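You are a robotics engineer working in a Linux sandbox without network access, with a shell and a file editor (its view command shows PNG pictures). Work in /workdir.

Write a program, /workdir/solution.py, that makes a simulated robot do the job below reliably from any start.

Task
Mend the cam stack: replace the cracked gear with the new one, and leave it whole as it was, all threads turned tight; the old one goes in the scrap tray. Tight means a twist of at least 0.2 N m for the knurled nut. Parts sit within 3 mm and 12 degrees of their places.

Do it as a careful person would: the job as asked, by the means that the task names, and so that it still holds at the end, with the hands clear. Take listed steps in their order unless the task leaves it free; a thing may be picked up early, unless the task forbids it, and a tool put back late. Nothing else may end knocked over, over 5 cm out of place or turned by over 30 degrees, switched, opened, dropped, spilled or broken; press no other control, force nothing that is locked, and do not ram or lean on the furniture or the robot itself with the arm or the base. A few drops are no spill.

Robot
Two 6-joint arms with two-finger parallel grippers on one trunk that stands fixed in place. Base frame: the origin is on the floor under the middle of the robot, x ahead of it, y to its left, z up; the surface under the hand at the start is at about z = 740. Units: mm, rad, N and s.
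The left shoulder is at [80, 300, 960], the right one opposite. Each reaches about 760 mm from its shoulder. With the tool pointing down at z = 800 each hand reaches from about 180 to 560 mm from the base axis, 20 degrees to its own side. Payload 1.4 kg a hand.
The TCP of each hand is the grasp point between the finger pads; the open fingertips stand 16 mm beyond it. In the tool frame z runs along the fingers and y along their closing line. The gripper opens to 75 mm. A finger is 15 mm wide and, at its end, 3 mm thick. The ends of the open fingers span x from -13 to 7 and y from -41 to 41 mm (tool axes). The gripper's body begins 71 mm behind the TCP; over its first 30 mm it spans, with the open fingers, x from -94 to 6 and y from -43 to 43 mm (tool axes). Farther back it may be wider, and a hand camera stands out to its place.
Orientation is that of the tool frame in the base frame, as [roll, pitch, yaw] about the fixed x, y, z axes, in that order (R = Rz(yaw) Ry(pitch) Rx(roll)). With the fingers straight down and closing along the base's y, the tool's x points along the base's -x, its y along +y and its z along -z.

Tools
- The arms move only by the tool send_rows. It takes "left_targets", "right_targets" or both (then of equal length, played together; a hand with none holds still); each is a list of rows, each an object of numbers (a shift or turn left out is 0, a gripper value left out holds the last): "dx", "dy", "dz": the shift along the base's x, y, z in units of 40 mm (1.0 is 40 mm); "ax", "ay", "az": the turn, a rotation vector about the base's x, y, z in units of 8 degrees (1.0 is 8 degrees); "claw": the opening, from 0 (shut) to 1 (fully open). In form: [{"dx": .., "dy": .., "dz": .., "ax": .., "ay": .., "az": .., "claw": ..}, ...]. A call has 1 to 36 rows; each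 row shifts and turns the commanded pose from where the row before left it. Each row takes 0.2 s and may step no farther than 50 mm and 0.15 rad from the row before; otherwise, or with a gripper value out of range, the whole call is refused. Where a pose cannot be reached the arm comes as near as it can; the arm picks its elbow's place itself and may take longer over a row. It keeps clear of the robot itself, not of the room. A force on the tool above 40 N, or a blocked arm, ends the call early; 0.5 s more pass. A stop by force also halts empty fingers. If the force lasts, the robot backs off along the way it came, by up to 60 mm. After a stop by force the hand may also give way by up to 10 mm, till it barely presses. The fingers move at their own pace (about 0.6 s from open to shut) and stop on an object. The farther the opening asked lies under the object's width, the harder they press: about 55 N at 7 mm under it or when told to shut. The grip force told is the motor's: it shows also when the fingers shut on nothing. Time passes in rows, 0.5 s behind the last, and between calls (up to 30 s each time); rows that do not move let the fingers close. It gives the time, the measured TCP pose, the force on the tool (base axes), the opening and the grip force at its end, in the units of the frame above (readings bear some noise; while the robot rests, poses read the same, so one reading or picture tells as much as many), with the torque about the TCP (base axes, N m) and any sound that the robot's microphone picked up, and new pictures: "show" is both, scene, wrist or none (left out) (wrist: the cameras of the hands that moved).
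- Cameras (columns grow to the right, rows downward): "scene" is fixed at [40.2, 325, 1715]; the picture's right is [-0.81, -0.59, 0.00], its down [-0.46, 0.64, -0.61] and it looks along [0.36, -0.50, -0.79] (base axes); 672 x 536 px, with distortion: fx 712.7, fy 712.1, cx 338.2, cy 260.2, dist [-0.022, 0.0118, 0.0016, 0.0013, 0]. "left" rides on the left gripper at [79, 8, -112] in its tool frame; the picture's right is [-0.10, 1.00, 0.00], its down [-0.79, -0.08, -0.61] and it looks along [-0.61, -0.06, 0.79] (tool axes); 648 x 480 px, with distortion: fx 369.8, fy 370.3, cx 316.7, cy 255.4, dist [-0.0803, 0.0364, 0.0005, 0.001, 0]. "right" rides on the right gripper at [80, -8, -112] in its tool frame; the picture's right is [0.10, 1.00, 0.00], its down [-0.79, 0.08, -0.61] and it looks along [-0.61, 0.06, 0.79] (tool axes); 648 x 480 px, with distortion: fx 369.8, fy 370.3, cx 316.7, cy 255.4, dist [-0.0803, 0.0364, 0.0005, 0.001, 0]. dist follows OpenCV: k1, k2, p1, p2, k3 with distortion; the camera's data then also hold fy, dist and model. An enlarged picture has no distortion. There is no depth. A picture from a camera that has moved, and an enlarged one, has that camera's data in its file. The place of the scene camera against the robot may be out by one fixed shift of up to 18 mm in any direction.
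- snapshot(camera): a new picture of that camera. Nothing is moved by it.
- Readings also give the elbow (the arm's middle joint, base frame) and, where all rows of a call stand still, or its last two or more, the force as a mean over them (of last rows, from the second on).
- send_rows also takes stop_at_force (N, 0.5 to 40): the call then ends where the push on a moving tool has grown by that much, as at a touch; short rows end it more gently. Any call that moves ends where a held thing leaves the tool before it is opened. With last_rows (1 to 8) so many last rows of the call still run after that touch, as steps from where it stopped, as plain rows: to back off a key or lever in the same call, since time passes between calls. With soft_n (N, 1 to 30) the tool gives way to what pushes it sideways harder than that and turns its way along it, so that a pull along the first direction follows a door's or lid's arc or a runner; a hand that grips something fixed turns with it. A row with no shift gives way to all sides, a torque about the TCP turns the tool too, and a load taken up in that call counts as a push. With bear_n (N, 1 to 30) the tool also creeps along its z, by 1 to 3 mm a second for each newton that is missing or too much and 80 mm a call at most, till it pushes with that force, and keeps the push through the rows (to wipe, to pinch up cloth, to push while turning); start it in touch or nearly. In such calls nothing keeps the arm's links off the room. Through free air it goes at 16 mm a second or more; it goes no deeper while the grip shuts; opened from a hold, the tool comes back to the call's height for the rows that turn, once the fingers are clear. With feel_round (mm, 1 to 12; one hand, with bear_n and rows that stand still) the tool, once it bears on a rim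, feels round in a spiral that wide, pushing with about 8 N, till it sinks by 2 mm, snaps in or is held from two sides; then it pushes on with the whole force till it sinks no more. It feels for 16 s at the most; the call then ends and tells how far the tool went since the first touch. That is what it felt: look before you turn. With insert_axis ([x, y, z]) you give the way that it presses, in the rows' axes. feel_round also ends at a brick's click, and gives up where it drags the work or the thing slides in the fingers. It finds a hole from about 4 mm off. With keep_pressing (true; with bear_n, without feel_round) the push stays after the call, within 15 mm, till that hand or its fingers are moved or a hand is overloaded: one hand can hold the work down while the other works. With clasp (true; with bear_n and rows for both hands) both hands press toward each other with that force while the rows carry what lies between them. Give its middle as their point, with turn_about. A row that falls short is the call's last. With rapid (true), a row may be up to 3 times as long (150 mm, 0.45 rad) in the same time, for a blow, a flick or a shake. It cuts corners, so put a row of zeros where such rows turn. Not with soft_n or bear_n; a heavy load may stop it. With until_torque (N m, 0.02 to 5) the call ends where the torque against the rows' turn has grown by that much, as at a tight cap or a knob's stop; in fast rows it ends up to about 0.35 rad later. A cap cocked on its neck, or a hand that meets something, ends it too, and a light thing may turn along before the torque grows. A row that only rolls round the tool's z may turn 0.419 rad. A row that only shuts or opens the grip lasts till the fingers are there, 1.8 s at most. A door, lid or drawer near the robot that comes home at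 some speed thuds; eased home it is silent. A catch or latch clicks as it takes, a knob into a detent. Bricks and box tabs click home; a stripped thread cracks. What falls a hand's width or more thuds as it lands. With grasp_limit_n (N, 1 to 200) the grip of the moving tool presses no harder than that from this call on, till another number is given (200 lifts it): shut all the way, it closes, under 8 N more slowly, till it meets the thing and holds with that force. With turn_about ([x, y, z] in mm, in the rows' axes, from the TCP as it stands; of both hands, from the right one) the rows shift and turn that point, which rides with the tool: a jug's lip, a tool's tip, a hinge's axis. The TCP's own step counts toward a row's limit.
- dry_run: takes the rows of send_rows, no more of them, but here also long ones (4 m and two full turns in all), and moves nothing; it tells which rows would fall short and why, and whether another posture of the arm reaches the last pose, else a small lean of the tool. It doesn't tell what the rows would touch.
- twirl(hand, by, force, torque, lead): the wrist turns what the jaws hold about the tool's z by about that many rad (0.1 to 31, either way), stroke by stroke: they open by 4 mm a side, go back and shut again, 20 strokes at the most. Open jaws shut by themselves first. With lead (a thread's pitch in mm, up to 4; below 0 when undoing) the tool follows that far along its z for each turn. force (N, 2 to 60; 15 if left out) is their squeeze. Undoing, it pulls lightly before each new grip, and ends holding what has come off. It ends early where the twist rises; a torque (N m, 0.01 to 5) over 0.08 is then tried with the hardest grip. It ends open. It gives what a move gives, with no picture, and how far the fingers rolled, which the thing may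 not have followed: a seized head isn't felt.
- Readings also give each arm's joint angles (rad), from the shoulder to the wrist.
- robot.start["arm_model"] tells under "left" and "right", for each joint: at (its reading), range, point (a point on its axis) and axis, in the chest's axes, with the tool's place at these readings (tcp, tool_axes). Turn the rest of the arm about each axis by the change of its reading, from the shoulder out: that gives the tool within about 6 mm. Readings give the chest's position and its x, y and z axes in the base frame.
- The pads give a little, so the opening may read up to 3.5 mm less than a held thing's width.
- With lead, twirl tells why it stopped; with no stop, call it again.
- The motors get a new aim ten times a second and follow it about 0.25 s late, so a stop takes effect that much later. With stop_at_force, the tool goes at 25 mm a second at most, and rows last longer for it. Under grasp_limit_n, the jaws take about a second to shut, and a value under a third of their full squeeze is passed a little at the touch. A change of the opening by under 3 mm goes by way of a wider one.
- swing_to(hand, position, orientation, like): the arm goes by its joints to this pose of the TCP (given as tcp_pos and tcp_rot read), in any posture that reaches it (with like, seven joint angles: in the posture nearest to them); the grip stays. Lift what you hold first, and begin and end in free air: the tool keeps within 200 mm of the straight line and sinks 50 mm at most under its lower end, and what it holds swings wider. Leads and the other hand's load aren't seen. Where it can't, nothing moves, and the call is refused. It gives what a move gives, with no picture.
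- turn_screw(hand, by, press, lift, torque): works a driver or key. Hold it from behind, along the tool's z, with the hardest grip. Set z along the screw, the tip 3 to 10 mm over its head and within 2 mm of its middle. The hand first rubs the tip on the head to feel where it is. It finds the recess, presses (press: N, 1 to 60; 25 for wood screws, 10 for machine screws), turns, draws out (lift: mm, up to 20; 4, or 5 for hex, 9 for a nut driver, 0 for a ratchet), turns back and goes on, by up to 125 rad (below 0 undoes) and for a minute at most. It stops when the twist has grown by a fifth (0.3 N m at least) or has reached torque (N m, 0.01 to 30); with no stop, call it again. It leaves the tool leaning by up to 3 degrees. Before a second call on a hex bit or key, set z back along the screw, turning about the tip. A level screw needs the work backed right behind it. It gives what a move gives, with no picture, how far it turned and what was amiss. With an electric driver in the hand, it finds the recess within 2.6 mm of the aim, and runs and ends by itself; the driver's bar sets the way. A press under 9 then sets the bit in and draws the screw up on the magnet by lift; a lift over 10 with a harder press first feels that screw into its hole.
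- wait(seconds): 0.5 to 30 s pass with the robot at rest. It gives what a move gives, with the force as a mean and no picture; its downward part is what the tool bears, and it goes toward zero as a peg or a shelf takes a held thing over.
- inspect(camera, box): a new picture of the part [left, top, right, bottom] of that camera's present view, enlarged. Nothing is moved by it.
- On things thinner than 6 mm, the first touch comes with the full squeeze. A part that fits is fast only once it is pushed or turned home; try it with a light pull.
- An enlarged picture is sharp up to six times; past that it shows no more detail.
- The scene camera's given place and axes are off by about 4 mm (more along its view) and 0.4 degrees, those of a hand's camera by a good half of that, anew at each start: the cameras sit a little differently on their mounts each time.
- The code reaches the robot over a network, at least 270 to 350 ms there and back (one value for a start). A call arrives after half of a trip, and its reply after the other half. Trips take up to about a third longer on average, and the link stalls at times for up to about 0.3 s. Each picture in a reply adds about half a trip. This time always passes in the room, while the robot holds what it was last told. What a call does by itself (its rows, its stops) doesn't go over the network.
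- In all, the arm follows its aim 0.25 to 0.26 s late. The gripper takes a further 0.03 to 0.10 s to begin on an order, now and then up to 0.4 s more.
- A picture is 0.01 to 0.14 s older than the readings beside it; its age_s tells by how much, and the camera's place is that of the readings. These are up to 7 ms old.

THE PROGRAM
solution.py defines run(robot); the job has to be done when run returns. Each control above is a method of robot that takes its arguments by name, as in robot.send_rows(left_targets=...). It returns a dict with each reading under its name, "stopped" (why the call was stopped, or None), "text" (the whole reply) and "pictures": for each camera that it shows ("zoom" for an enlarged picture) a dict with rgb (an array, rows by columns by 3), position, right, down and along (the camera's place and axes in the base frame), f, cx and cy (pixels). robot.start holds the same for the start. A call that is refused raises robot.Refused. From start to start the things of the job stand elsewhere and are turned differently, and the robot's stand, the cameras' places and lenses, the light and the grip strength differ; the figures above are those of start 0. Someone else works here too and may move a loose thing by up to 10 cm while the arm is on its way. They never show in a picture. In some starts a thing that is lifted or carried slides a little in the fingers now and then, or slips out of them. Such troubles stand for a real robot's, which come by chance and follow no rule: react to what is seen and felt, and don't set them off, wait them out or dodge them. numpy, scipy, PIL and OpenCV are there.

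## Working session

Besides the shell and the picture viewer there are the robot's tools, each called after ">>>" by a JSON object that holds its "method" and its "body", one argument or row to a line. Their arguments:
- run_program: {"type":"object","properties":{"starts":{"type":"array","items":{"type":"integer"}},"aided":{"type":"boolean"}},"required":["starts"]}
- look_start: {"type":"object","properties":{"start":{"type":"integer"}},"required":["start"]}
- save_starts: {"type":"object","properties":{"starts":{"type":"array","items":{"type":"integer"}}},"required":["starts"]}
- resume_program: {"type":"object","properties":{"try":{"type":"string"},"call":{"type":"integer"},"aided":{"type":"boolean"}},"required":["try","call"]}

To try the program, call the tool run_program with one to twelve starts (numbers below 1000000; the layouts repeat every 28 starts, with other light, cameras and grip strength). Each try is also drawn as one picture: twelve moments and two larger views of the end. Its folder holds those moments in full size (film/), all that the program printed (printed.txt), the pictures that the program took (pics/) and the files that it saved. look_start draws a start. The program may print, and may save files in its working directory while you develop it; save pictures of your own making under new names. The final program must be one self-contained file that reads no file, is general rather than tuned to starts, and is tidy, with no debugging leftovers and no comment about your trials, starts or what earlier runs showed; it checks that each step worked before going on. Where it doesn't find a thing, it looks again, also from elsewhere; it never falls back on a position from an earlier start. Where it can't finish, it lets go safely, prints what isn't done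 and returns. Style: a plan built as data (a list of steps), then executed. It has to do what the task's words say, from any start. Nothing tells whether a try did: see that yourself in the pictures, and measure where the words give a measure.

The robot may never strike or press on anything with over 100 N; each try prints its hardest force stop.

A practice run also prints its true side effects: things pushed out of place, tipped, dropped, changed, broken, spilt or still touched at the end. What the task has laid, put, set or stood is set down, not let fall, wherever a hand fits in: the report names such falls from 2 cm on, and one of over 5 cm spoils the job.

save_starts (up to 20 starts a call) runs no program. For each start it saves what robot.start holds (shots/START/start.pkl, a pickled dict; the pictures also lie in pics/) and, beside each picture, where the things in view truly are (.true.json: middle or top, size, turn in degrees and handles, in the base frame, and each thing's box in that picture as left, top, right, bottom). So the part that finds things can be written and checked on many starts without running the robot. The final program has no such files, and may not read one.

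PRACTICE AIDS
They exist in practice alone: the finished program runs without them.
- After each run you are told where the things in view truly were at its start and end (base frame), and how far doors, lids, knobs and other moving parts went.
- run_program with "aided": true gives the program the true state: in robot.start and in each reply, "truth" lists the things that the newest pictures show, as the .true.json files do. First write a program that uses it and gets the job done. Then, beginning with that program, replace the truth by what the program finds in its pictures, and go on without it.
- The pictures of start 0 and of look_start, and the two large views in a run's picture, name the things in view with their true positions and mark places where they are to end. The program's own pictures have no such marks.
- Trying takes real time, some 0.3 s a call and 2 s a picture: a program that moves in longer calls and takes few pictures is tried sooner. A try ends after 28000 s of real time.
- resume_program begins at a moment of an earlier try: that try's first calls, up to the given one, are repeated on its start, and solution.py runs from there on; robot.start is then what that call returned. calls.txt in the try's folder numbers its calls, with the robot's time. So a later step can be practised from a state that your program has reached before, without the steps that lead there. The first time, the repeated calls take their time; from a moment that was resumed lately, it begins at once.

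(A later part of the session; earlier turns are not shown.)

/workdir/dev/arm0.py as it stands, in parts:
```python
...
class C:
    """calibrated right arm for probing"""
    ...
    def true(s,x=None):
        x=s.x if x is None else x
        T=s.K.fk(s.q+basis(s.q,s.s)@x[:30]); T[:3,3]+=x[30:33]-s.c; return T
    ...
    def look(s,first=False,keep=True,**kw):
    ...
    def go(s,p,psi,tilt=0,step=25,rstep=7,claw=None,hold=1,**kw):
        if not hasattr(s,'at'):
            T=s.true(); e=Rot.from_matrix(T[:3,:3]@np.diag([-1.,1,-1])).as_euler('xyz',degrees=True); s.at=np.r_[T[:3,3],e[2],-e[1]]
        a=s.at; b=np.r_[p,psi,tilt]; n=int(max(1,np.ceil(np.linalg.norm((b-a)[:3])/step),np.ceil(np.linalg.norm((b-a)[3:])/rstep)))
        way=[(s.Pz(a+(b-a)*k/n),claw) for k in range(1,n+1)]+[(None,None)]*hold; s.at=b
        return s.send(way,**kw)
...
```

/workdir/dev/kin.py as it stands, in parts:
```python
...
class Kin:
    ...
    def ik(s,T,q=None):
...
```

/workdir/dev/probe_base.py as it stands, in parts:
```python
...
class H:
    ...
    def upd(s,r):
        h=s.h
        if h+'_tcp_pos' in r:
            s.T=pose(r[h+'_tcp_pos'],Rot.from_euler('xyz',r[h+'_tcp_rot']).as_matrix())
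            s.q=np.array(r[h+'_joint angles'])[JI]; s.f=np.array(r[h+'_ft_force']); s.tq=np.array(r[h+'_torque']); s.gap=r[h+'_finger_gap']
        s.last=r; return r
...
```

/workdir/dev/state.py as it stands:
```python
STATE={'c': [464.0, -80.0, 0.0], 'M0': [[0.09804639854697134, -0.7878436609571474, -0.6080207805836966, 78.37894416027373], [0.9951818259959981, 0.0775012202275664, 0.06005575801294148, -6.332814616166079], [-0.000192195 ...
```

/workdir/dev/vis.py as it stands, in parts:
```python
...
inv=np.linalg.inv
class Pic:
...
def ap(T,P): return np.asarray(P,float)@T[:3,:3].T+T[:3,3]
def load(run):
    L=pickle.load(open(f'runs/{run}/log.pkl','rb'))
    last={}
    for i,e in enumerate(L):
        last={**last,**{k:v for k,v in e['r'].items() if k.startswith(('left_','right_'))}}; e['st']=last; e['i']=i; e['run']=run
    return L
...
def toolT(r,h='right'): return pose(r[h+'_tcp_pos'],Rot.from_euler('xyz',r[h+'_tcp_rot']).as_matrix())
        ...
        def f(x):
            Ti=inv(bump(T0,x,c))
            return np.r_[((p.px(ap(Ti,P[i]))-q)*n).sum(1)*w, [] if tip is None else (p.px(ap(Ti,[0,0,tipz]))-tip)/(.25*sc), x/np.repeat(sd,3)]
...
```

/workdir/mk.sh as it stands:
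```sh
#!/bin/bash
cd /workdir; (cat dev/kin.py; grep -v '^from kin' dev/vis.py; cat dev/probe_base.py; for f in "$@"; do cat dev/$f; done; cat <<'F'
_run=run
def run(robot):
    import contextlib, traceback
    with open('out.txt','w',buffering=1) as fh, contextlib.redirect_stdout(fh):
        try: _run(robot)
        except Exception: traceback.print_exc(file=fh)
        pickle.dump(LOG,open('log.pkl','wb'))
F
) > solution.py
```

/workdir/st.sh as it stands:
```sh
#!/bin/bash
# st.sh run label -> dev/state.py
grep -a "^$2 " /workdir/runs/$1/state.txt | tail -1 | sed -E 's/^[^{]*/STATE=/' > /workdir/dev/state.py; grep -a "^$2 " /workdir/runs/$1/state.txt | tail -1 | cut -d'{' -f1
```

View /workdir/tmp/m.png

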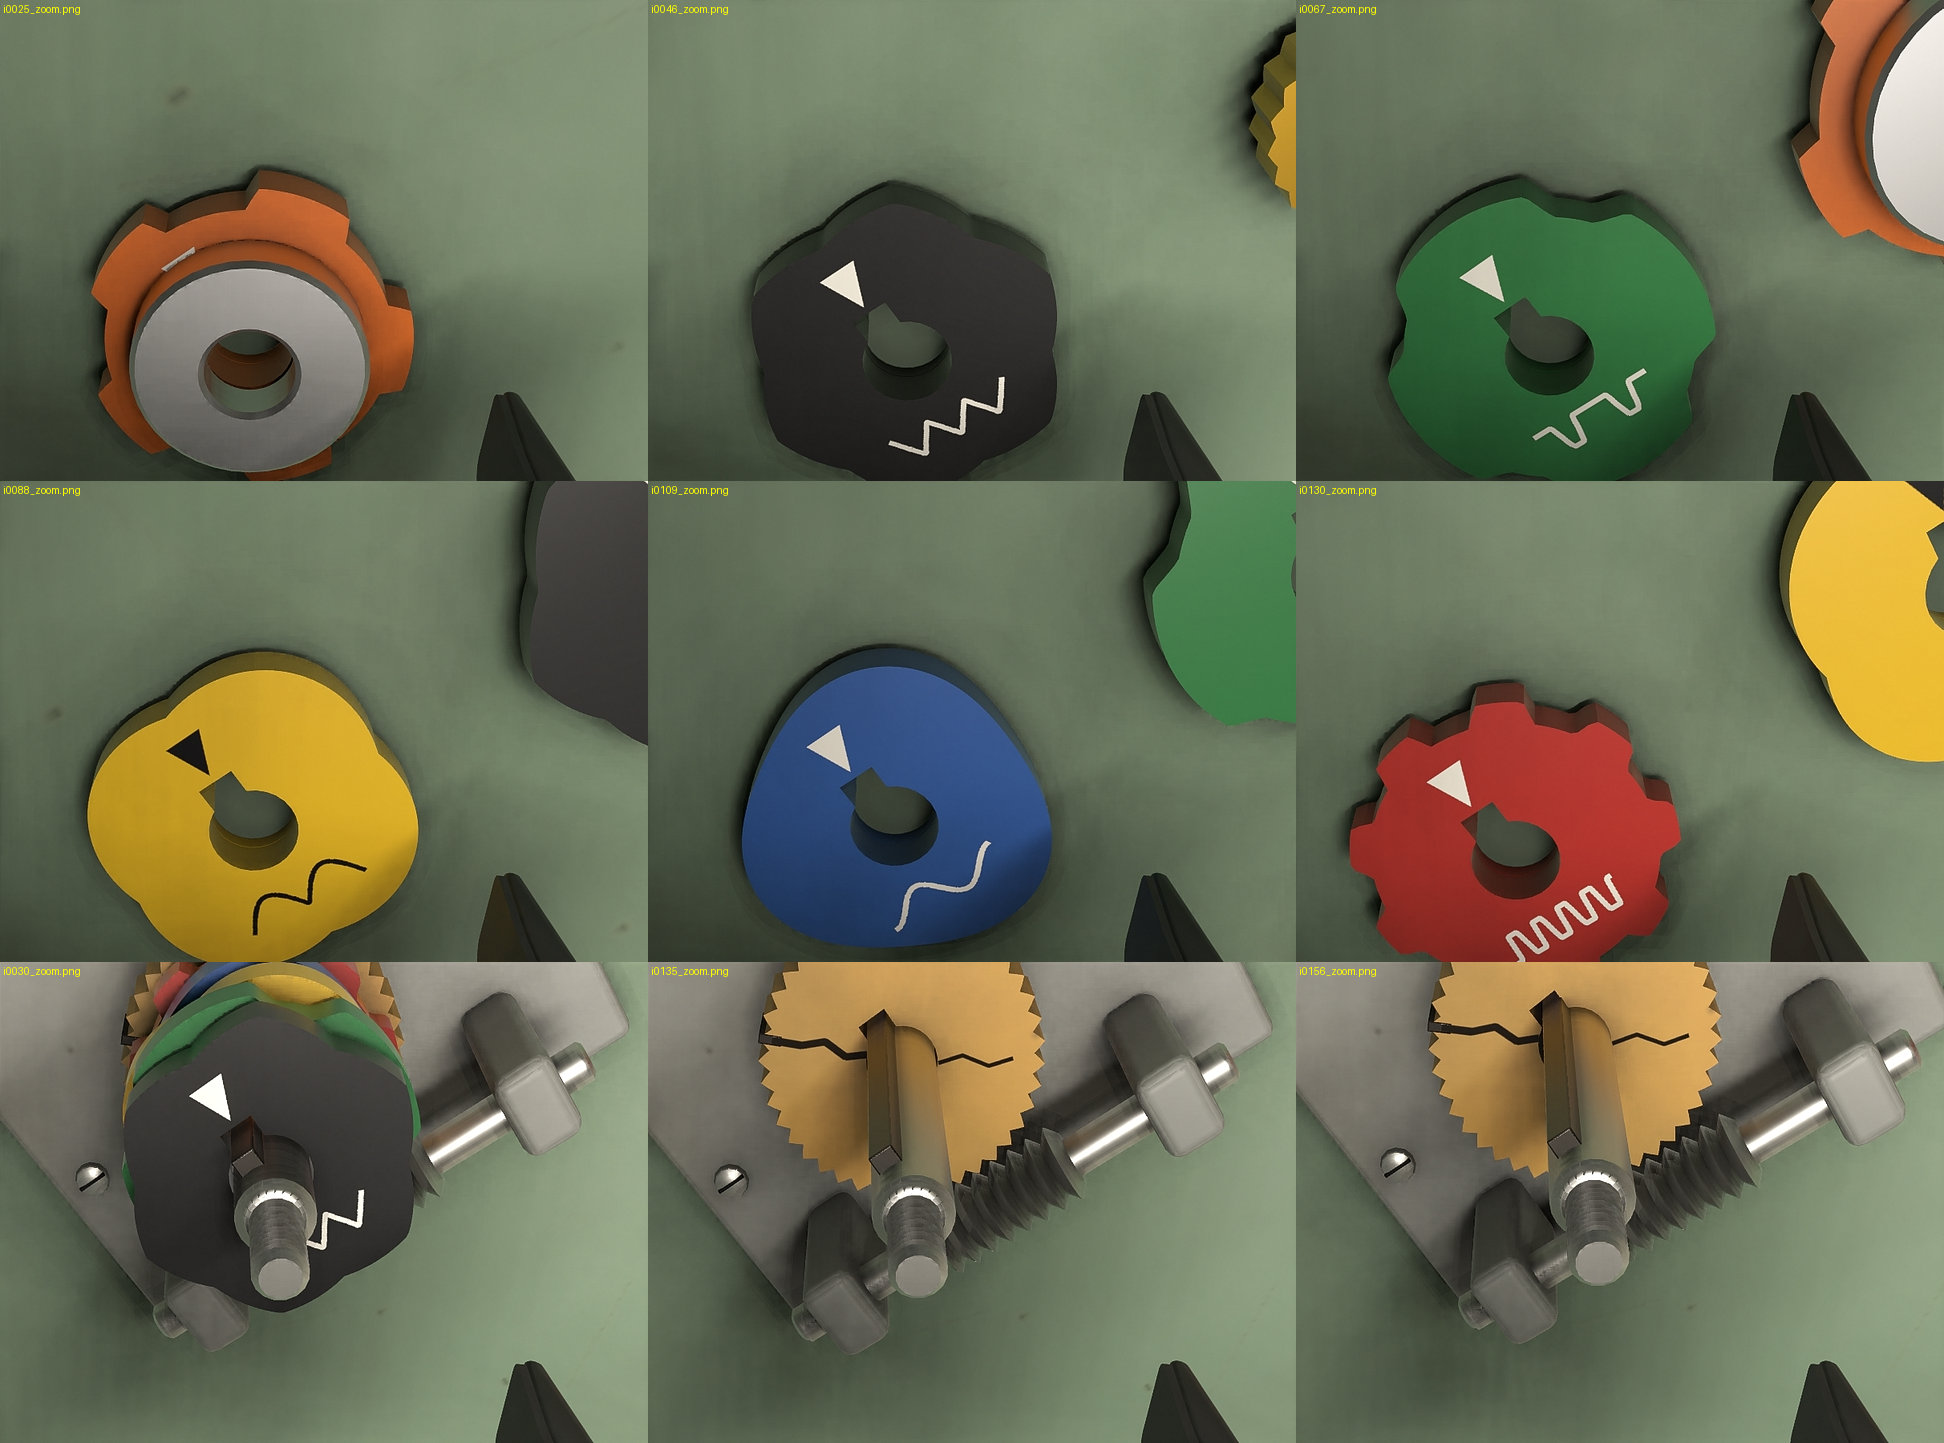

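View /workdir/tmp/m2.png

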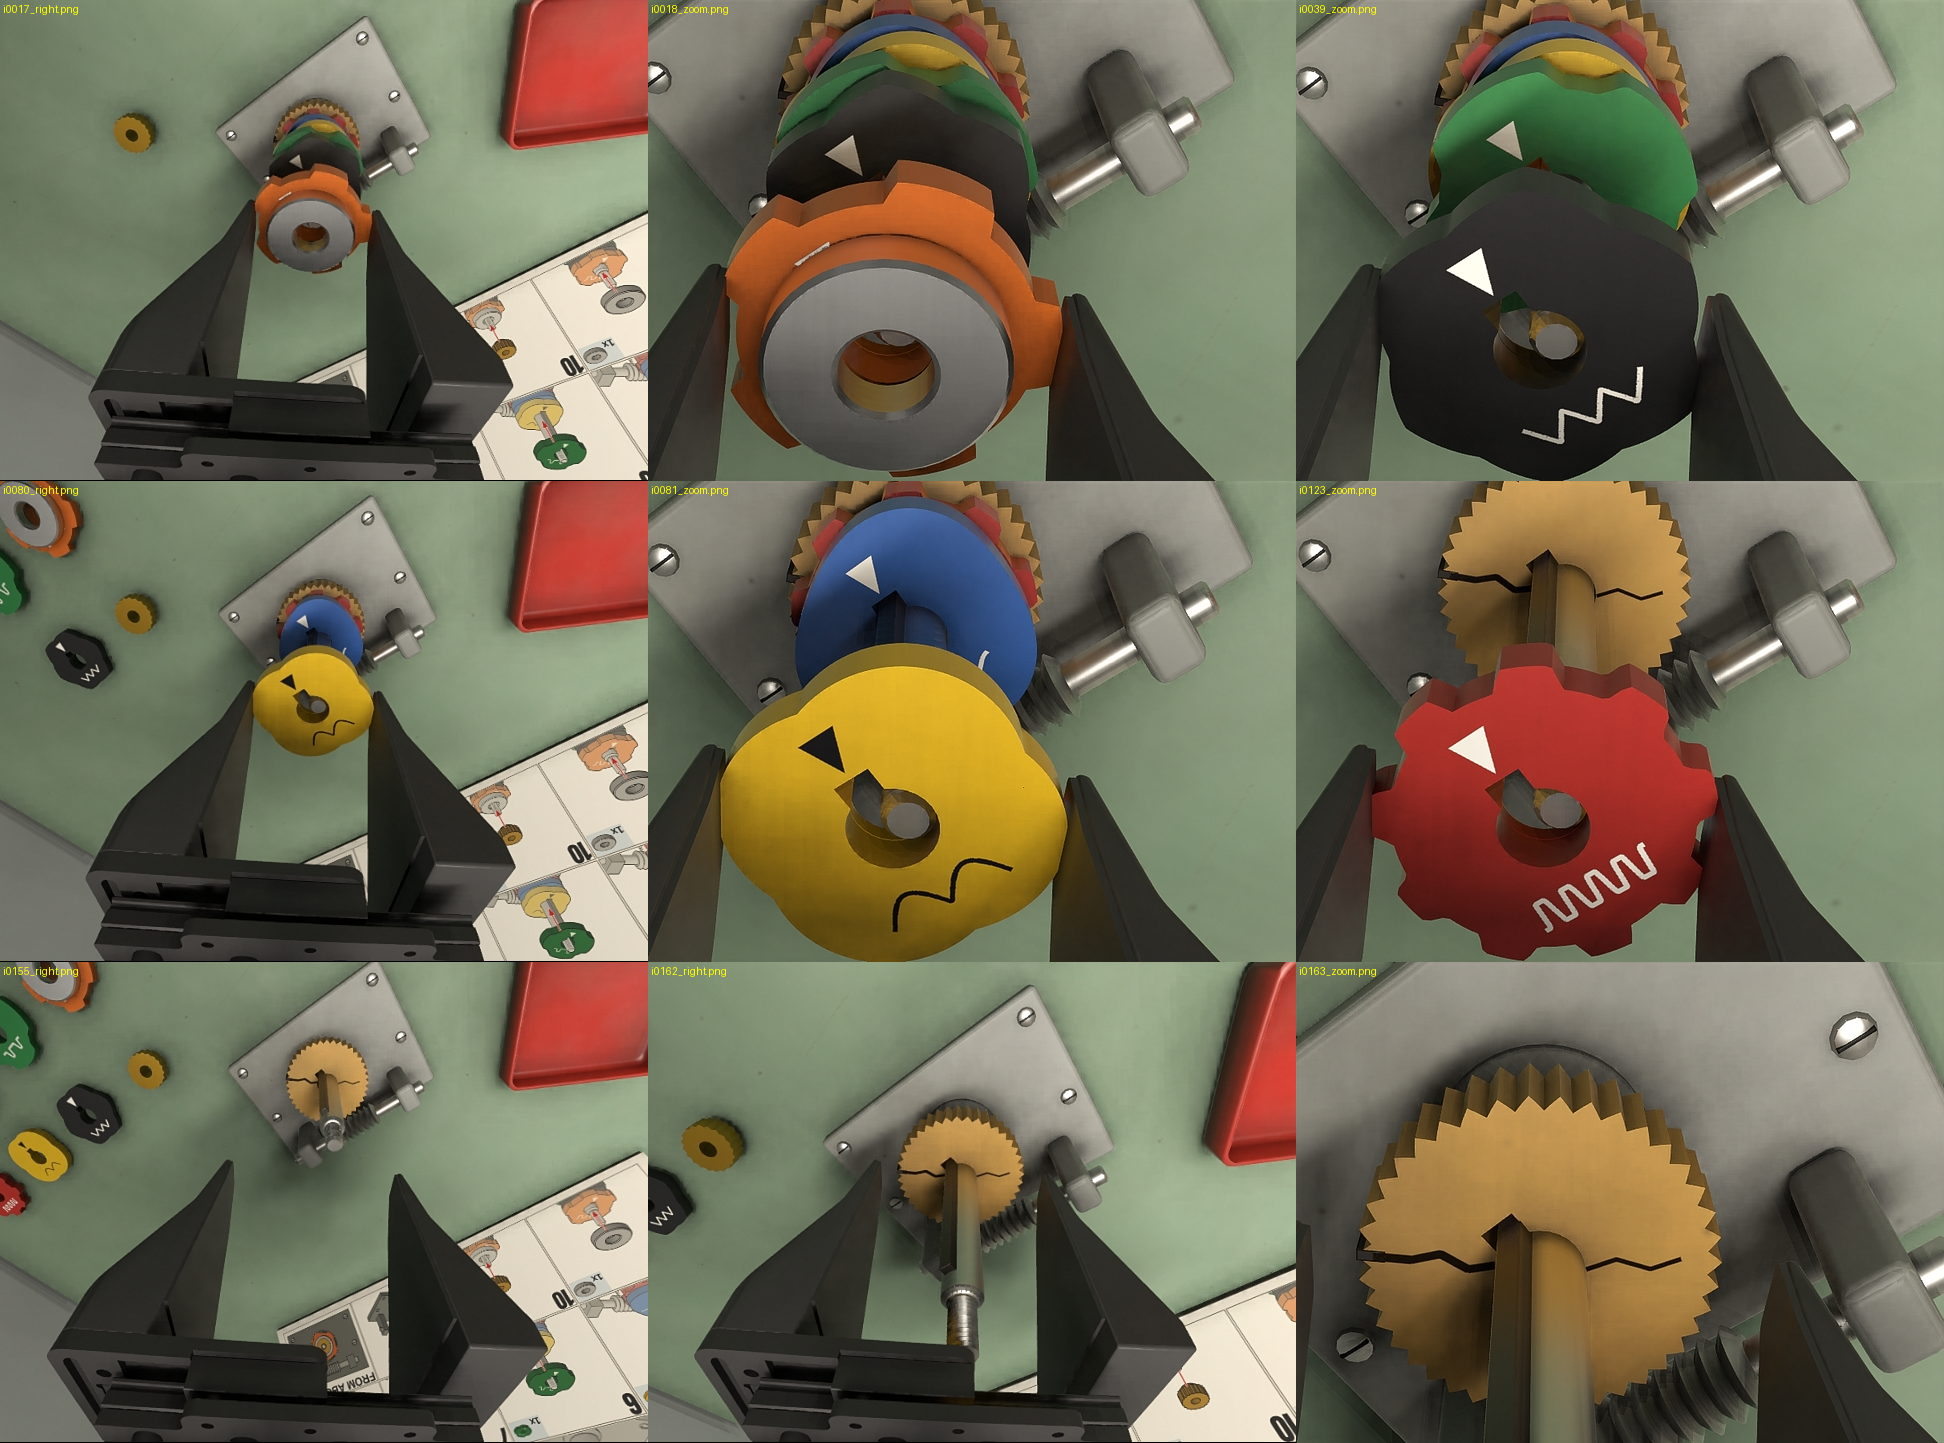

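```bash
cd /workdir && cat > dev/p6.py <<'E'
def run(robot):
    A=C(robot,STATE); rb=A.rb
    A.go([0,0,835],-40,0); A.go([0,0,835],0,0,claw=.76); A.look()
    for x in (-6,-12,-16,-20,-26,-34,-44,8,11,14):
        A.go([x,0,825],0,0); A.go([x,0,785],0,0,step=6); A.look(keep=False,tipz=None); T=A.true(); print('STUD in tool',ap(inv(T),[0,0,873]),A.R.f); A.go([x,0,828],0,0)
    A.go([0,0,835],0,0); A.go([-60,0,835],0,0); A.go([-70,-60,850],-20,8)
    R=A.R; R.show=lambda tag='':None
    def rows(ds,ax='dz',hold=1,**kw):
        r=R.upd(rb.send_rows(right_targets=[{ax:float(d)/40} for d in ds]+[{}]*hold,**kw)); R.cmd['xyz'.index(ax[1]),3]+=sum(ds)
        return np.r_[R.T[:3,3]-R.cmd[:3,3],np.degrees(A.K.ik(R.T,R.q)[0]-A.K.ik(R.cmd,R.q)[0])]
    for st in (1,2,3,5,8,12,24):
        for L in (12,18,24,30):
            rows([L/2]*2); n=int(np.ceil(L/st)); print('down',st,L,rows([-L/n]*n))
    for k in range(14): print('step',rows([-1]))
    for k in range(14): print('stepup',rows([1]))
    for a in (3,5,7,10):
        for sg in (-1,-1,-1,1,1,1): print('pulse',sg*a,rows([sg*a,-sg*a]))
    for a in (6,10):
        for k in range(4):
            rows([10*(-1)**k]); w=np.r_[0,a*np.linspace(1,0,9)*(-1)**np.arange(9)]; print('degauss',a,rows(np.diff(w)))
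    for ax in ('dx','dy'):
        for k in range(8): print('step',ax,rows([1],ax))
        for k in range(8): print('step-',ax,rows([-1],ax))
E
./st.sh 008_start5 end; ./mk.sh arm0.py state.py p6.py && python3 -c "import solution"; tail -3 runs/008_start5/calls.txt
```

```text
end 165 
240 398.0 s inspect
241 398.6 s snapshot
242 400.3 s send_rows
```

>>> {"method": "resume_program", "body": {
  "try": "008_start5",
  "call": 242,
  "aided": true
}}

```text
start 5: the program ran to its end; ended at 729 s after 202 calls; force stops 6, the hardest at 52 N; side effects: none; picture: runs/009_start5/film.png
truly, at the start (base frame, mm): new gear middle [316.0, 49.0, 748.0], turned 124.0 degrees; pattern cam middle [464.0, -80.0, 795.0], turned -90.0 degrees; pattern cam middle [464.0, -81.0, 805.0], turned -90.0 degrees; pattern cam middle [464.0, -80.0, 815.0], turned -90.0 degrees; pattern cam middle [464.0, -80.0, 825.0], turned -90.0 degrees; pattern cam middle [464.0, -80.0, 835.0], turned -90.0 degrees; pattern cam middle [464.0, -81.0, 845.0], turned -90.0 degrees; pressure plate middle [464.0, -80.0, 854.0], turned -90.0 degrees; knurled nut middle [464.0, -80.0, 865.0], turned -90.0 degrees; cracked gear middle [464.0, -80.0, 782.0], turned -90.0 degrees; scrap top [532.0, 90.0, 744.0], turned -116.0 degrees; top end bell middle [449.0, 300.0, 764.0], turned -90.0 degrees; thick washer middle [419.0, 193.0, 744.0], turned -90.0 degrees; thick washer middle [474.0, 193.0, 744.0], turned -90.0 degrees; thumb nut middle [549.0, 300.0, 747.0], turned -90.0 degrees; brush cartridge middle [549.0, 240.0, 750.0], turned -90.0 degrees
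truly, at the end (base frame, mm): new gear middle [316.0, 49.0, 748.0], turned 124.0 degrees; pattern cam middle [389.0, -393.0, 745.0], turned -88.0 degrees; pattern cam middle [317.0, -325.0, 745.0], turned -88.0 degrees; pattern cam middle [389.0, -323.0, 745.0], turned -89.0 degrees; pattern cam middle [317.0, -256.0, 745.0], turned -88.0 degrees; pattern cam middle [391.0, -255.0, 745.0], turned -89.0 degrees; pattern cam middle [317.0, -191.0, 745.0], turned -89.0 degrees; pressure plate middle [317.0, -190.0, 754.0], turned -88.0 degrees; knurled nut middle [394.0, -188.0, 747.0], turned -55.0 degrees; cracked gear middle [464.0, -80.0, 782.0], turned -95.0 degrees; scrap top [532.0, 90.0, 744.0], turned -116.0 degrees; scrap tray middle [532.0, 90.0, 751.0], turned -116.0 degrees; thick washer middle [474.0, 193.0, 744.0], turned -90.0 degrees; brush cartridge middle [549.0, 185.0, 750.0], turned -90.0 degrees; thick washer middle [419.0, 193.0, 744.0], turned -90.0 degrees; cam stack leaflet middle [785.0, -91.0, 873.0], turned -86.0 degrees
```

```bash
cd /workdir; cut -c1-200 runs/009_start5/out.txt | grep -v 'look\|cmd'
```

```text
STUD in tool [ -6.68   0.44 -64.06] [ 4.5  0.8 12.3]
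STUD in tool [-11.54  -0.07 -63.68] [3.4 1.1 9.5]
STUD in tool [-16.37  -1.17 -63.77] [ 3.1  1.1 11. ]
STUD in tool [-19.1   -0.98 -63.85] [ 2.9  0.1 10.9]
STUD in tool [-25.04  -1.89 -63.79] [ 2.2  0.7 11.3]
STUD in tool [-33.6   -1.86 -63.72] [ 1.3  0.  10.8]
STUD in tool [-43.46  -1.95 -63.57] [ 0.6 -0.2 11.4]
STUD in tool [  7.15  -2.44 -63.95] [0.5 0.1 8.2]
STUD in tool [  2.37  -0.16 -63.2 ] [-5.9 -2.5  9. ]
UNREACHABLE [492.2  -75.99 824.95] 0.6065370465542578
STUD in tool [  6.96  -1.09 -63.89] [-5.3 -3.3  8.4]
UNREACHABLE [492.2  -75.99 827.95] 1.1135220347709573
UNREACHABLE [478.2  -75.99 834.95] 307.773200732172
UNREACHABLE [485.99 -62.23 836.65] 321.1393449388577
UNREACHABLE [463.39 -66.82 836.09] 309.5808035375073
UNREACHABLE [440.8  -71.41 835.52] 299.31669314899614
UNREACHABLE [418.2  -75.99 834.95] 290.4711104375162
UNREACHABLE [481.31 -79.01 827.12] 308.23485555937106
UNREACHABLE [463.03 -93.26 832.83] 305.3416408910714
UNREACHABLE [ 444.76 -107.5   838.54] 304.42136746570065
UNREACHABLE [ 426.48 -121.75  844.24] 305.4880203755411
UNREACHABLE [ 408.2  -135.99  849.95] 308.5141813607938
down 1 12 [-0.9  -1.7   0.2   0.    0.33 -0.65  0.86  0.43  0.05]
down 1 18 [-3.3  -3.    4.1   0.01 -0.11 -0.61  1.75  0.5   0.05]
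down 1 24 [-2.3  -2.5   4.    0.    0.01 -0.84  1.66  0.47  0.05]
down 1 30 [-3.   -2.9   3.8   0.02  0.1  -0.94  1.9   0.55  0.07]
down 2 12 [-2.5  -4.2   3.9  -0.17  0.07 -0.91  1.91  0.47 -0.01]
down 2 18 [-2.9  -3.    4.1  -0.01  0.06 -0.94  1.91  0.5   0.03]
down 2 24 [-3.2  -2.5   3.9   0.07  0.08 -0.94  1.91  0.55  0.12]
down 2 30 [-3.5  -3.    4.1   0.02 -0.19 -0.45  1.67  0.5   0.06]
down 3 12 [-4.2  -2.8   3.8   0.08  0.09 -0.87  2.08  0.49  0.01]
down 3 18 [-2.7  -2.3   4.1   0.05  0.29 -1.39  2.13  0.5   0.04]
down 3 24 [-3.2  -3.1   4.   -0.03  0.12 -1.    2.02  0.44  0.02]
down 3 30 [-1.9  -3.3   4.2  -0.1  -0.23 -0.44  1.37  0.48 -0.05]
down 5 12 [-3.4  -3.    4.1  -0.01  0.05 -0.89  1.97  0.44  0.04]
down 5 18 [-2.4  -2.4   3.9   0.    0.19 -1.15  1.89  0.42  0.05]
down 5 24 [-2.3  -2.5   3.9  -0.01  0.21 -1.19  1.91  0.42  0.03]
down 5 30 [-2.   -1.9   4.    0.04 -0.04 -0.77  1.48  0.43  0.03]
down 8 12 [-3.8  -3.    4.    0.03  0.18 -1.11  2.21  0.49  0.07]
down 8 18 [-2.3  -2.5   3.9  -0.01  0.21 -1.2   1.91  0.42  0.03]
down 8 24 [-1.9  -2.1   4.    0.01  0.2  -1.22  1.81  0.42  0.06]
down 8 30 [-2.6  -2.4   4.    0.04  0.05 -0.92  1.77  0.5   0.08]
down 12 12 [-3.9  -2.8   3.9   0.03  0.1  -0.92  2.06  0.39  0.01]
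down 12 18 [-2.6  -2.2   4.1   0.04  0.29 -1.38  2.1   0.45  0.09]
down 12 24 [-3.2  -2.4   3.9   0.02  0.17 -1.09  2.    0.34 -0.05]
down 12 30 [-2.6  -2.    4.    0.04  0.13 -1.07  1.83  0.37  0.03]
down 24 12 [-3.6  -2.    3.9   0.1  -0.12 -0.55  1.64  0.4   0.03]
down 24 18 [-2.8  -2.6   3.8  -0.04  0.24 -1.19  2.01  0.29  0.  ]
down 24 24 [-4.5  -2.7   4.    0.02 -0.14 -0.46  1.84  0.26  0.01]
down 24 30 [-2.7  -2.1   3.9   0.01 -0.11 -0.58  1.49  0.3  -0.05]
step [-2.7  -2.    4.9   0.02 -0.12 -0.78  1.7   0.3  -0.04]
step [-2.7  -1.9   5.8   0.03 -0.14 -0.94  1.89  0.3  -0.03]
step [-2.8  -1.9   6.8   0.04 -0.23 -1.01  2.04  0.3  -0.03]
step [-2.6  -2.3   7.8  -0.02 -0.28 -1.13  2.21  0.3   0.03]
step [-2.8  -2.1   8.7   0.02 -0.35 -1.21  2.35  0.3  -0.05]
step [-2.8  -2.2   9.7   0.01 -0.41 -1.31  2.52  0.3  -0.06]
step [-2.8  -2.2  10.7   0.01 -0.46 -1.45  2.71  0.3  -0.06]
step [-2.9  -2.   11.6   0.03 -0.51 -1.56  2.86  0.3  -0.03]
step [-2.8  -2.4  12.6  -0.02 -0.61 -1.58  2.99  0.3   0.03]
step [-2.8  -2.4  13.6  -0.02 -0.66 -1.71  3.17  0.3   0.03]
step [-2.8  -2.4  14.6  -0.02 -0.71 -1.84  3.35  0.3   0.03]
step [-2.9  -2.2  15.5   0.01 -0.74 -1.99  3.53  0.3  -0.05]
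step [-2.9  -2.2  16.5   0.   -0.82 -2.07  3.68  0.3   0.05]
step [-2.8  -2.4  17.5  -0.02 -0.87 -2.19  3.86  0.3   0.03]
stepup [-2.8  -2.4  16.5  -0.02 -0.82 -2.07  3.68  0.3   0.03]
stepup [-2.8  -2.3  15.5  -0.04 -0.84 -1.79  3.38  0.19  0.01]
stepup [-2.8  -2.3  14.5  -0.04 -0.79 -1.67  3.2   0.19  0.01]
stepup [-2.7  -2.2  13.6  -0.04 -0.68 -1.67  3.1   0.19  0.01]
stepup [-2.7  -2.1  12.6  -0.03 -0.61 -1.57  2.93  0.19  0.02]
stepup [-2.7  -2.   11.7  -0.01 -0.53 -1.54  2.81  0.19 -0.07]
stepup [-2.8  -1.8  10.7   0.02 -0.48 -1.4   2.63  0.19 -0.05]
stepup [-2.6  -2.1   9.7  -0.03 -0.43 -1.27  2.44  0.19  0.02]
stepup [-2.7  -1.8   8.7   0.01 -0.35 -1.2   2.3   0.19 -0.05]
stepup [-2.6  -2.2   7.7  -0.04 -0.46 -0.76  1.92  0.22  0.02]
stepup [-2.5  -1.8   6.8   0.01 -0.28 -0.91  1.89  0.22 -0.05]
stepup [-2.5  -2.1   5.8  -0.03 -0.32 -0.6   1.62  0.22  0.02]
stepup [-2.5  -1.8   4.8   0.   -0.1  -0.79  1.64  0.19 -0.06]
stepup [-2.5  -2.1   3.9  -0.04 -0.15 -0.5   1.39  0.19  0.01]
pulse -3 [-1.9  -3.4   4.1  -0.2  -0.27 -0.32  1.28  0.22 -0.03]
pulse -3 [-2.7  -2.4   4.1  -0.07 -0.2  -0.44  1.43  0.17 -0.02]
pulse -3 [-2.3  -2.6   4.4  -0.09 -0.27 -0.38  1.35  0.22 -0.04]
pulse 3 [-2.6  -2.3   4.1  -0.06 -0.14 -0.56  1.49  0.17 -0.01]
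pulse 3 [-2.7  -2.1   4.1  -0.03 -0.12 -0.59  1.51  0.17 -0.09]
pulse 3 [-2.6  -2.3   4.1  -0.06 -0.14 -0.56  1.49  0.17 -0.01]
pulse -5 [-2.8  -2.2   4.1  -0.02 -0.37 -0.12  1.19  0.22 -0.08]
pulse -5 [-2.7  -2.2   4.   -0.04 -0.13 -0.54  1.47  0.17 -0.1 ]
pulse -5 [-2.7  -2.1   4.2  -0.01 -0.31 -0.25  1.27  0.22 -0.07]
pulse 5 [-2.6  -2.4   4.1  -0.06 -0.35 -0.17  1.21  0.22 -0.  ]
pulse 5 [-2.7  -2.1   4.1  -0.01 -0.31 -0.24  1.25  0.22 -0.07]
pulse 5 [-2.8  -2.2   4.1  -0.03 -0.18 -0.48  1.46  0.17 -0.1 ]
pulse -7 [-2.6  -2.1   4.1  -0.03 -0.07 -0.68  1.56  0.17 -0.1 ]
pulse -7 [-2.6  -2.1   4.1  -0.03 -0.07 -0.68  1.55  0.17 -0.1 ]
pulse -7 [-2.7  -2.1   4.2  -0.03 -0.12 -0.61  1.53  0.17 -0.09]
pulse 7 [-2.7  -2.3   4.1  -0.06 -0.18 -0.48  1.45  0.17 -0.01]
pulse 7 [-2.7  -2.3   4.1  -0.06 -0.18 -0.48  1.45  0.17 -0.01]
pulse 7 [-2.7  -2.2   4.1  -0.04 -0.14 -0.56  1.49  0.17 -0.1 ]
pulse -10 [-2.5  -2.    4.1  -0.03 -0.01 -0.8   1.61  0.17 -0.09]
pulse -10 [-2.6  -1.9   4.1  -0.01 -0.04 -0.76  1.59  0.17 -0.08]
pulse -10 [-2.6  -1.7   3.8   0.01  0.01 -0.78  1.57  0.17 -0.06]
pulse 10 [-2.6  -2.2   3.7  -0.05 -0.1  -0.53  1.43  0.17 -0.  ]
pulse 10 [-2.8  -2.1   4.2  -0.02 -0.16 -0.53  1.49  0.17 -0.09]
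pulse 10 [-2.5  -2.    4.2  -0.    0.06 -0.96  1.75  0.27  0.05]
degauss 6 [-4.   -2.7  -5.5  -0.02  0.56  0.36  0.42  0.21  0.02]
degauss 6 [-4.2  -2.7   4.2  -0.04 -0.04 -0.7   1.97  0.14  0.01]
degauss 6 [-4.1  -2.3  -5.7   0.03  0.62  0.28  0.44  0.21 -0.04]
degauss 6 [-4.3  -2.5   4.    0.04 -0.01 -0.73  1.97  0.26 -0.03]
degauss 10 [-4.1  -2.7  -5.7  -0.04  0.72  0.1   0.62  0.16  0.01]
degauss 10 [-4.1  -2.4   3.9   0.03 -0.06 -0.6   1.82  0.24  0.02]
degauss 10 [-4.2  -2.7  -5.6  -0.01  0.73  0.07  0.67  0.21  0.03]
degauss 10 [-4.2  -2.6   4.1  -0.   -0.06 -0.64  1.91  0.21  0.04]
step dx [-4.8  -2.6   4.    0.02 -0.3  -0.14  1.65  0.21  0.07]
step dx [-5.8  -2.6   4.    0.07 -0.73  0.69  1.24  0.21  0.12]
step dx [-6.8  -2.7   4.1   0.11 -0.43  0.14  1.87  0.21  0.15]
step dx [-7.7  -3.2   4.1   0.1  -0.51  0.34  1.96  0.23  0.14]
step dx [-8.6  -3.6   4.    0.09 -0.49  0.38  2.16  0.23  0.24]
step dx [-9.6  -3.7   4.    0.14 -0.55  0.52  2.27  0.25  0.28]
step dx [-10.5   -3.9    4.1    0.16  -0.28   0.04   2.83   0.27   0.3 ]
step dx [-11.5   -3.9    4.1    0.21  -0.81   1.08   2.31   0.27   0.35]
step- dx [-10.5   -3.9    4.1    0.16  -0.28   0.04   2.83   0.27   0.3 ]
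step- dx [-10.    -3.7    4.1    0.16   0.02  -0.55   3.12   0.27   0.3 ]
step- dx [-9.2  -3.6   4.1   0.1  -0.16 -0.24  2.73  0.15  0.24]
step- dx [-8.4  -3.3   4.1   0.1   0.31 -1.16  3.18  0.15  0.13]
step- dx [-7.3  -3.1   4.1   0.08  0.18 -0.97  2.81  0.18  0.11]
step- dx [-6.2  -2.7   4.2   0.07 -0.06 -0.59  2.29  0.18  0.11]
step- dx [-5.1  -2.7   4.1   0.03 -0.19 -0.37  1.89  0.21  0.02]
step- dx [-4.2  -2.3   4.    0.04  0.02 -0.78  1.97  0.21 -0.03]
step dy [-3.9  -3.1   4.2  -0.06 -0.02 -0.75  1.98  0.21 -0.13]
step dy [-3.7  -3.8   4.2  -0.14 -0.06 -0.67  1.94  0.21 -0.21]
step dy [-3.9  -4.6   4.3  -0.21 -0.3  -0.22  1.73  0.21 -0.28]
step dy [-3.9  -5.6   4.3  -0.31 -0.49  0.16  1.55  0.21 -0.38]
step dy [-4.3  -6.8   4.   -0.42 -0.14 -0.4   2.14  0.2  -0.43]
step dy [-4.3  -7.8   4.   -0.49 -0.52  0.33  1.7   0.26 -0.62]
step dy [-4.4  -8.9   4.2  -0.55 -0.38  0.02  2.07  0.41 -0.68]
step dy [-4.4  -9.9   4.   -0.63 -0.53  0.36  1.91  0.46 -0.77]
step- dy [-4.4  -9.    4.   -0.54 -0.34 -0.01  2.09  0.46 -0.68]
step- dy [-4.4  -8.1   4.   -0.45 -0.15 -0.38  2.27  0.46 -0.59]
step- dy [-4.6  -7.3   4.   -0.36 -0.08 -0.52  2.33  0.46 -0.5 ]
step- dy [-4.6  -6.3   4.   -0.26  0.12 -0.91  2.52  0.46 -0.4 ]
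step- dy [-4.7  -5.1   4.2  -0.12  0.1  -0.94  2.47  0.51 -0.25]
step- dy [-4.6  -4.3   4.2  -0.05  0.28 -1.28  2.63  0.51 -0.07]
step- dy [-4.   -3.8   4.1  -0.02  0.26 -1.26  2.45  0.54 -0.04]
step- dy [-3.6  -3.1   4.1   0.04  0.06 -0.92  2.04  0.55 -0.03]
```

```bash
cd /workdir && mkdir -p src && cat > src/a_geo.py <<'E'
import cv2
import numpy as np
from scipy.spatial.transform import Rotation

inv, norm, rad = np.linalg.inv, np.linalg.norm, np.radians


# ---------------------------------------------------------------- geometry

def pose(p=(0, 0, 0), R=np.eye(3)):
    T = np.eye(4)
    T[:3, :3], T[:3, 3] = R, p
    return T


def turn(v):
    return cv2.Rodrigues(np.array(v, float))[0]


def turn_of(R):
    return Rotation.from_matrix(R).as_rotvec()


def euler(degrees):
    return Rotation.from_euler("xyz", degrees, degrees=True).as_matrix()


def apply(T, P):
    return np.asarray(P, float) @ T[:3, :3].T + T[:3, 3]


def nudged(T, d):
    """T shifted by d[:3] and turned by d[3:], both in its own axes."""
    return T @ pose(d[:3], turn(d[3:]))


def offset(A, B):
    """The nudge that takes A to B."""
    D = inv(A) @ B
    return np.r_[D[:3, 3], turn_of(D[:3, :3])]


def wrap(degrees):
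    return (degrees + 180) % 360 - 180


def flat(x, y, z, yaw=0):
    return pose((x, y, z), euler((0, 0, yaw)))


def yaw_of(T):
    return np.degrees(np.arctan2(T[1, 0], T[0, 0]))


def tilt_of(T):
    return np.degrees(np.arccos(np.clip(T[2, 2], -1, 1)))


def hand_axes(heading, lean):
    """Fingers down, the camera looking along heading, the fingertips leaning that way by lean."""
    return euler((0, -lean, heading)) @ np.diag([-1.0, 1, -1])


def between(A, B, share):
    return pose(A[:3, 3] + share * (B[:3, 3] - A[:3, 3]),
                turn(share * turn_of(B[:3, :3] @ A[:3, :3].T)) @ A[:3, :3])


def jacobian(f, x, steps):
    y = f(x)
    return np.array([(f(x + d) - y) / s for d, s in zip(np.diag(steps), steps)]).T


class Links:
    """Kinematics of one arm: a swivel, three parallel joints, a side joint and a roll."""
    JOINTS = [0, 1, 3, 4, 5, 6]

    def __init__(self, start, hand):
        model = start["arm_model"][hand]
        q, self.range, point = (np.array(model[k])[self.JOINTS] for k in ("at", "range", "point"))
        self.base = np.round(start["chest position"]) + [*point[0, :2], point[1, 2]]
        plane = (point - [*point[0, :2], point[1, 2]]) @ turn((0, 0, q[0]))
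        upper, fore = np.diff(plane[1:4, ::2], axis=0)
        self.shoulder, self.upper, self.fore = plane[1, 0], norm(upper), norm(fore)
        self.bend = np.arctan2(*fore) - q[1] - q[2]
        self.wrist = (plane[4, ::2] - plane[3, ::2]) @ [np.sin(q[1:4].sum()), np.cos(q[1:4].sum())]
        self.tool = np.zeros(3)
        T = self.forward(q)
        self.tool = (np.round(start["chest position"]) + model["tcp"] - T[:3, 3]) @ T[:3, :3]

    def forward(self, q):
        a = np.array([q[1], q[1] + q[2] + self.bend, q[1] + q[2] + q[3]])
        lengths = np.array([self.upper, self.fore, self.wrist])
        swivel = turn((0, 0, q[0]))
        R = swivel @ turn((0, a[2], 0)) @ turn((q[4] - np.pi / 2, 0, 0)) @ turn((0, 0, q[5]))
        wrist = swivel @ [self.shoulder + lengths @ np.sin(a), 0, lengths @ np.cos(a)]
        return pose(self.base + wrist + R @ self.tool, R)

    def inverse(self, T):
        """The joint angles with the elbow up; a pose too far off gives a straight arm."""
        w = T[:3, 3] - T[:3, :3] @ self.tool - self.base
        swivel = np.arctan2(w[1], w[0])
        R = turn((0, 0, -swivel)) @ T[:3, :3]
        pitch = np.arctan2(R[0, 2], R[2, 2]) % (2 * np.pi)
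        u = np.hypot(w[0], w[1]) - self.shoulder - self.wrist * np.sin(pitch)
        v = w[2] - self.wrist * np.cos(pitch)
        elbow = np.arccos(np.clip((u * u + v * v - self.upper ** 2 - self.fore ** 2)
                                  / (2 * self.upper * self.fore), -1, 1))
        lift = np.arctan2(u, v) - np.arctan2(self.fore * np.sin(elbow),
                                             self.upper + self.fore * np.cos(elbow))
        return np.array([swivel, lift, elbow - self.bend, pitch - lift - elbow + self.bend,
                         np.pi / 2 - np.arcsin(R[1, 2]), np.arctan2(R[1, 0], R[1, 1])])

    def margin(self, q):
        """Degrees left before a joint's end or a straight elbow."""
        return np.degrees(min(*(q - self.range[:, 0]), *(self.range[:, 1] - q), q[2] + self.bend - 0.35))
E
cat > t3.py <<'E'
import sys,pickle,json; sys.path.insert(0,'src'); sys.path.insert(0,'dev')
from a_geo import *
import vis
np.set_printoptions(precision=2,suppress=True,linewidth=200)
for s in (0,7):
  d=pickle.load(open(f'shots/{s}/start.pkl','rb'))
  for h in ('right','left'):
    K=Links(d,h); print(K.base,K.shoulder,K.upper,K.fore,K.bend,K.wrist,K.tool)
L=vis.load('008_start5'); K=Links(vis.load('007_start5')[0]['r'],'right')
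E=[]
for e in L:
    if 'right_tcp_pos' in e['r']:
        T=vis.toolT(e['r']); q=np.array(e['r']['right_joint angles'])[K.JOINTS]; qi=K.inverse(T)
        E.append(np.r_[offset(T,K.forward(qi))[:3],offset(T,K.forward(q))[:3],np.degrees(qi-q)])
print(np.mean(E,0),np.std(E,0))
print(L[17]['r']['pictures'],L[18]['r']['pictures'],L[18]['kw'])
print('max z of the fingertip over the stack, margin 1.5 deg, read frame')
for c in ((464,-80),(514,-180),(464,-180)):
  for lean in (0,3,6,10,15,27,38):
    out=[]
    for psi in (-70,-60,-45,-30,-15,0,20,60,120):
        R=hand_axes(psi,lean); ok=[z for z in range(780,1000,2) if K.margin(K.inverse(pose(np.array([*c,z])-R[:,2]*16,R)))>1.5]
        out.append(max(ok) if ok else 0)
    print(c,lean,out)
for s in range(28):
    T={}
    for c in ['scene','left','right']:
        for t in json.load(open(f'shots/{s}/pics/000_{c}.true.json'))['things']: T[t['name']]=t
    st=np.array(T['cracked gear']['centre'][:2]); g=T.get('new gear',{'centre':[0,0],'yaw':0}); tr=T['scrap']
    def ml(p,z):
        for lean in range(0,60,2):
            for psi in range(-100,180,10):
                R=hand_axes(psi,lean)
                if K.margin(K.inverse(pose(np.array([*p,z])-R[:,2]*16,R)))>3: return lean
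    print(s,st,'gear',np.array(g['centre'][:2])-st,g['yaw'],ml(g['centre'][:2],775),'tray',np.array(tr['top'][:2])-st,tr['yaw'],ml(tr['top'][:2],785))
E
python3 t3.py
```

```text
[  60. -300.  960.] 20.017979151478258 264.02560181766773 252.20654114748672 -0.24014820630342837 74.00127137016017 [ 43.99   0.05 166.36]
[ 60. 300. 960.] 19.99940544048285 264.04331573166627 252.25887611196856 -0.23988313629409852 73.94836038462988 [ 44.06  -0.01 166.3 ]
[  60. -300.  960.] 20.006124665149283 264.0111302814573 252.24395866534041 -0.23992052777314687 73.93798223026016 [ 44.04   0.03 166.36]
[ 60. 300. 960.] 19.99991179106484 263.9777868894641 252.1826367461009 -0.24009839554605694 73.97955531218979 [ 43.91  -0.02 166.25]
[-0.    0.    0.   -0.12  0.02 -0.1   0.01  0.01  0.01 -0.   -0.01  0.01] [0.   0.   0.   0.33 0.28 0.24 0.04 0.07 0.11 0.08 0.05 0.05]
{'right': {'position': array([ 407.1,  -37. , 1009.7]), 'right': array([ 0.58,  0.82, -0.05]), 'down': array([ 0.7 , -0.46,  0.55]), 'along': array([ 0.43, -0.35, -0.83]), 'f': 369.8, 'cx': 316.7, 'cy': 255.4, 'fy': 370.3, 'dist': array([-0.08,  0.04,  0.  ,  0.  ,  0.  ]), 'model': 'radial', 'age_s': 0.105}} {'zoom': {'position': array([ 407.1,  -37. , 1009.8]), 'right': array([ 0.58,  0.82, -0.05]), 'down': array([ 0.7 , -0.46,  0.55]), 'along': array([ 0.43, -0.35, -0.83]), 'f': 1059.3, 'cx': 255.7, 'cy': 424.6, 'age_s': 0.105}} {'camera': 'right', 'box': [230, 110, 450, 275]}
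max z of the fingertip over the stack, margin 1.5 deg, read frame
(464, -80) 0 [934, 926, 912, 900, 886, 870, 856, 872, 928]
(464, -80) 3 [930, 926, 920, 914, 906, 898, 890, 900, 928]
(464, -80) 6 [926, 926, 926, 926, 926, 924, 920, 924, 926]
(464, -80) 10 [920, 926, 936, 942, 948, 952, 954, 952, 924]
(464, -80) 15 [912, 926, 946, 962, 976, 986, 990, 984, 920]
(464, -80) 27 [884, 918, 966, 998, 998, 998, 998, 998, 908]
(464, -80) 38 [844, 904, 980, 998, 998, 998, 998, 998, 886]
(514, -180) 0 [912, 902, 886, 862, 840, 824, 820, 862, 928]
(514, -180) 3 [914, 908, 900, 886, 874, 866, 864, 888, 922]
(514, -180) 6 [916, 916, 914, 910, 904, 900, 898, 910, 914]
(514, -180) 10 [918, 924, 932, 934, 936, 936, 936, 934, 904]
(514, -180) 15 [920, 934, 950, 964, 970, 974, 976, 964, 890]
(514, -180) 27 [920, 952, 994, 998, 998, 998, 998, 998, 846]
(514, -180) 38 [914, 966, 998, 998, 998, 998, 998, 998, 0]
(464, -180) 0 [960, 954, 944, 936, 930, 926, 924, 934, 968]
(464, -180) 3 [960, 958, 954, 952, 948, 946, 946, 950, 962]
(464, -180) 6 [960, 962, 964, 966, 966, 966, 966, 966, 958]
(464, -180) 10 [962, 968, 976, 984, 990, 992, 994, 984, 950]
(464, -180) 15 [962, 974, 992, 998, 998, 998, 998, 998, 938]
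(464, -180) 27 [956, 986, 998, 998, 998, 998, 998, 998, 906]
(464, -180) 38 [946, 992, 998, 998, 998, 998, 998, 998, 0]
0 [ 464. -130.] gear [-96.  58.] 138.0 0 tray [ 24. 168.] -65.0 16
1 [ 464. -130.] gear [  71. -124.] -25.0 0 tray [-37. 153.] -14.0 0
2 [464. -80.] gear [105. -84.] 24.0 0 tray [ 50. 153.] -97.0 26
3 [464. -80.] gear [-113.    2.] 30.0 0 tray [ 56. 173.] 103.0 30
4 [464. -80.] gear [-62. 119.] 121.0 0 tray [113. 181.] -83.0 40
5 [464. -80.] gear [-148.  129.] 124.0 0 tray [ 68. 170.] -116.0 32
6 [464. -80.] gear [-98.  88.] -87.0 0 tray [126.  84.] -63.0 30
7 [464. -80.] gear [-121.   58.] -28.0 0 tray [147. 127.] -60.0 40
8 [464. -80.] gear [-44. 209.] 112.0 20 tray [104. 161.] -98.0 36
9 [464. -80.] gear [-110.  -19.] -135.0 0 tray [ 73. 158.] 179.0 30
10 [ 464. -130.] gear [-115.  128.] -137.0 0 tray [ 62. 177.] -82.0 24
11 [464. -80.] gear [-146.   50.] 38.0 0 tray [-51. 173.] 178.0 0
12 [464. -80.] gear [-146.   47.] -77.0 0 tray [-73. 181.] -24.0 0
13 [464. -80.] gear [-111.  172.] 90.0 0 tray [125.  82.] -65.0 30
14 [464. -80.] gear [-90.  51.] 50.0 0 tray [ 79. 118.] -124.0 26
15 [ 514. -180.] gear [-76.  90.] 112.0 0 tray [ 41. 147.] -78.0 20
16 [464. -80.] gear [-56. 190.] 171.0 14 tray [ 95. 123.] -107.0 30
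17 [464. -80.] gear [ 77. -68.] 40.0 0 tray [ 15. 175.] -173.0 24
18 [ 464. -180.] gear [ -16. -125.] 161.0 0 tray [104. 157.] -97.0 24
19 [ 514. -180.] gear [-77. 205.] -55.0 0 tray [ 69. 183.] -86.0 30
20 [464. -80.] gear [-32. 186.] -1.0 18 tray [-116.  -34.] -88.0 0
21 [464. -80.] gear [-15. 106.] -45.0 0 tray [106. 149.] -88.0 36
22 [ 464. -180.] gear [135.  26.] 32.0 20 tray [ 38. 167.] 57.0 0
23 [464. -80.] gear [-81. 153.] 137.0 0 tray [ 74. 157.] -101.0 30
24 [464. -80.] gear [-92. -15.] 99.0 0 tray [ 25. 167.] -100.0 24
25 [464. -80.] gear [-93. 181.] 43.0 0 tray [ 93. 116.] -60.0 28
26 [464. -80.] gear [-153.  102.] 58.0 0 tray [ 45. 155.] -88.0 26
27 [ 464. -130.] gear [-47. 124.] 169.0 0 tray [139.  57.] 90.0 26
```

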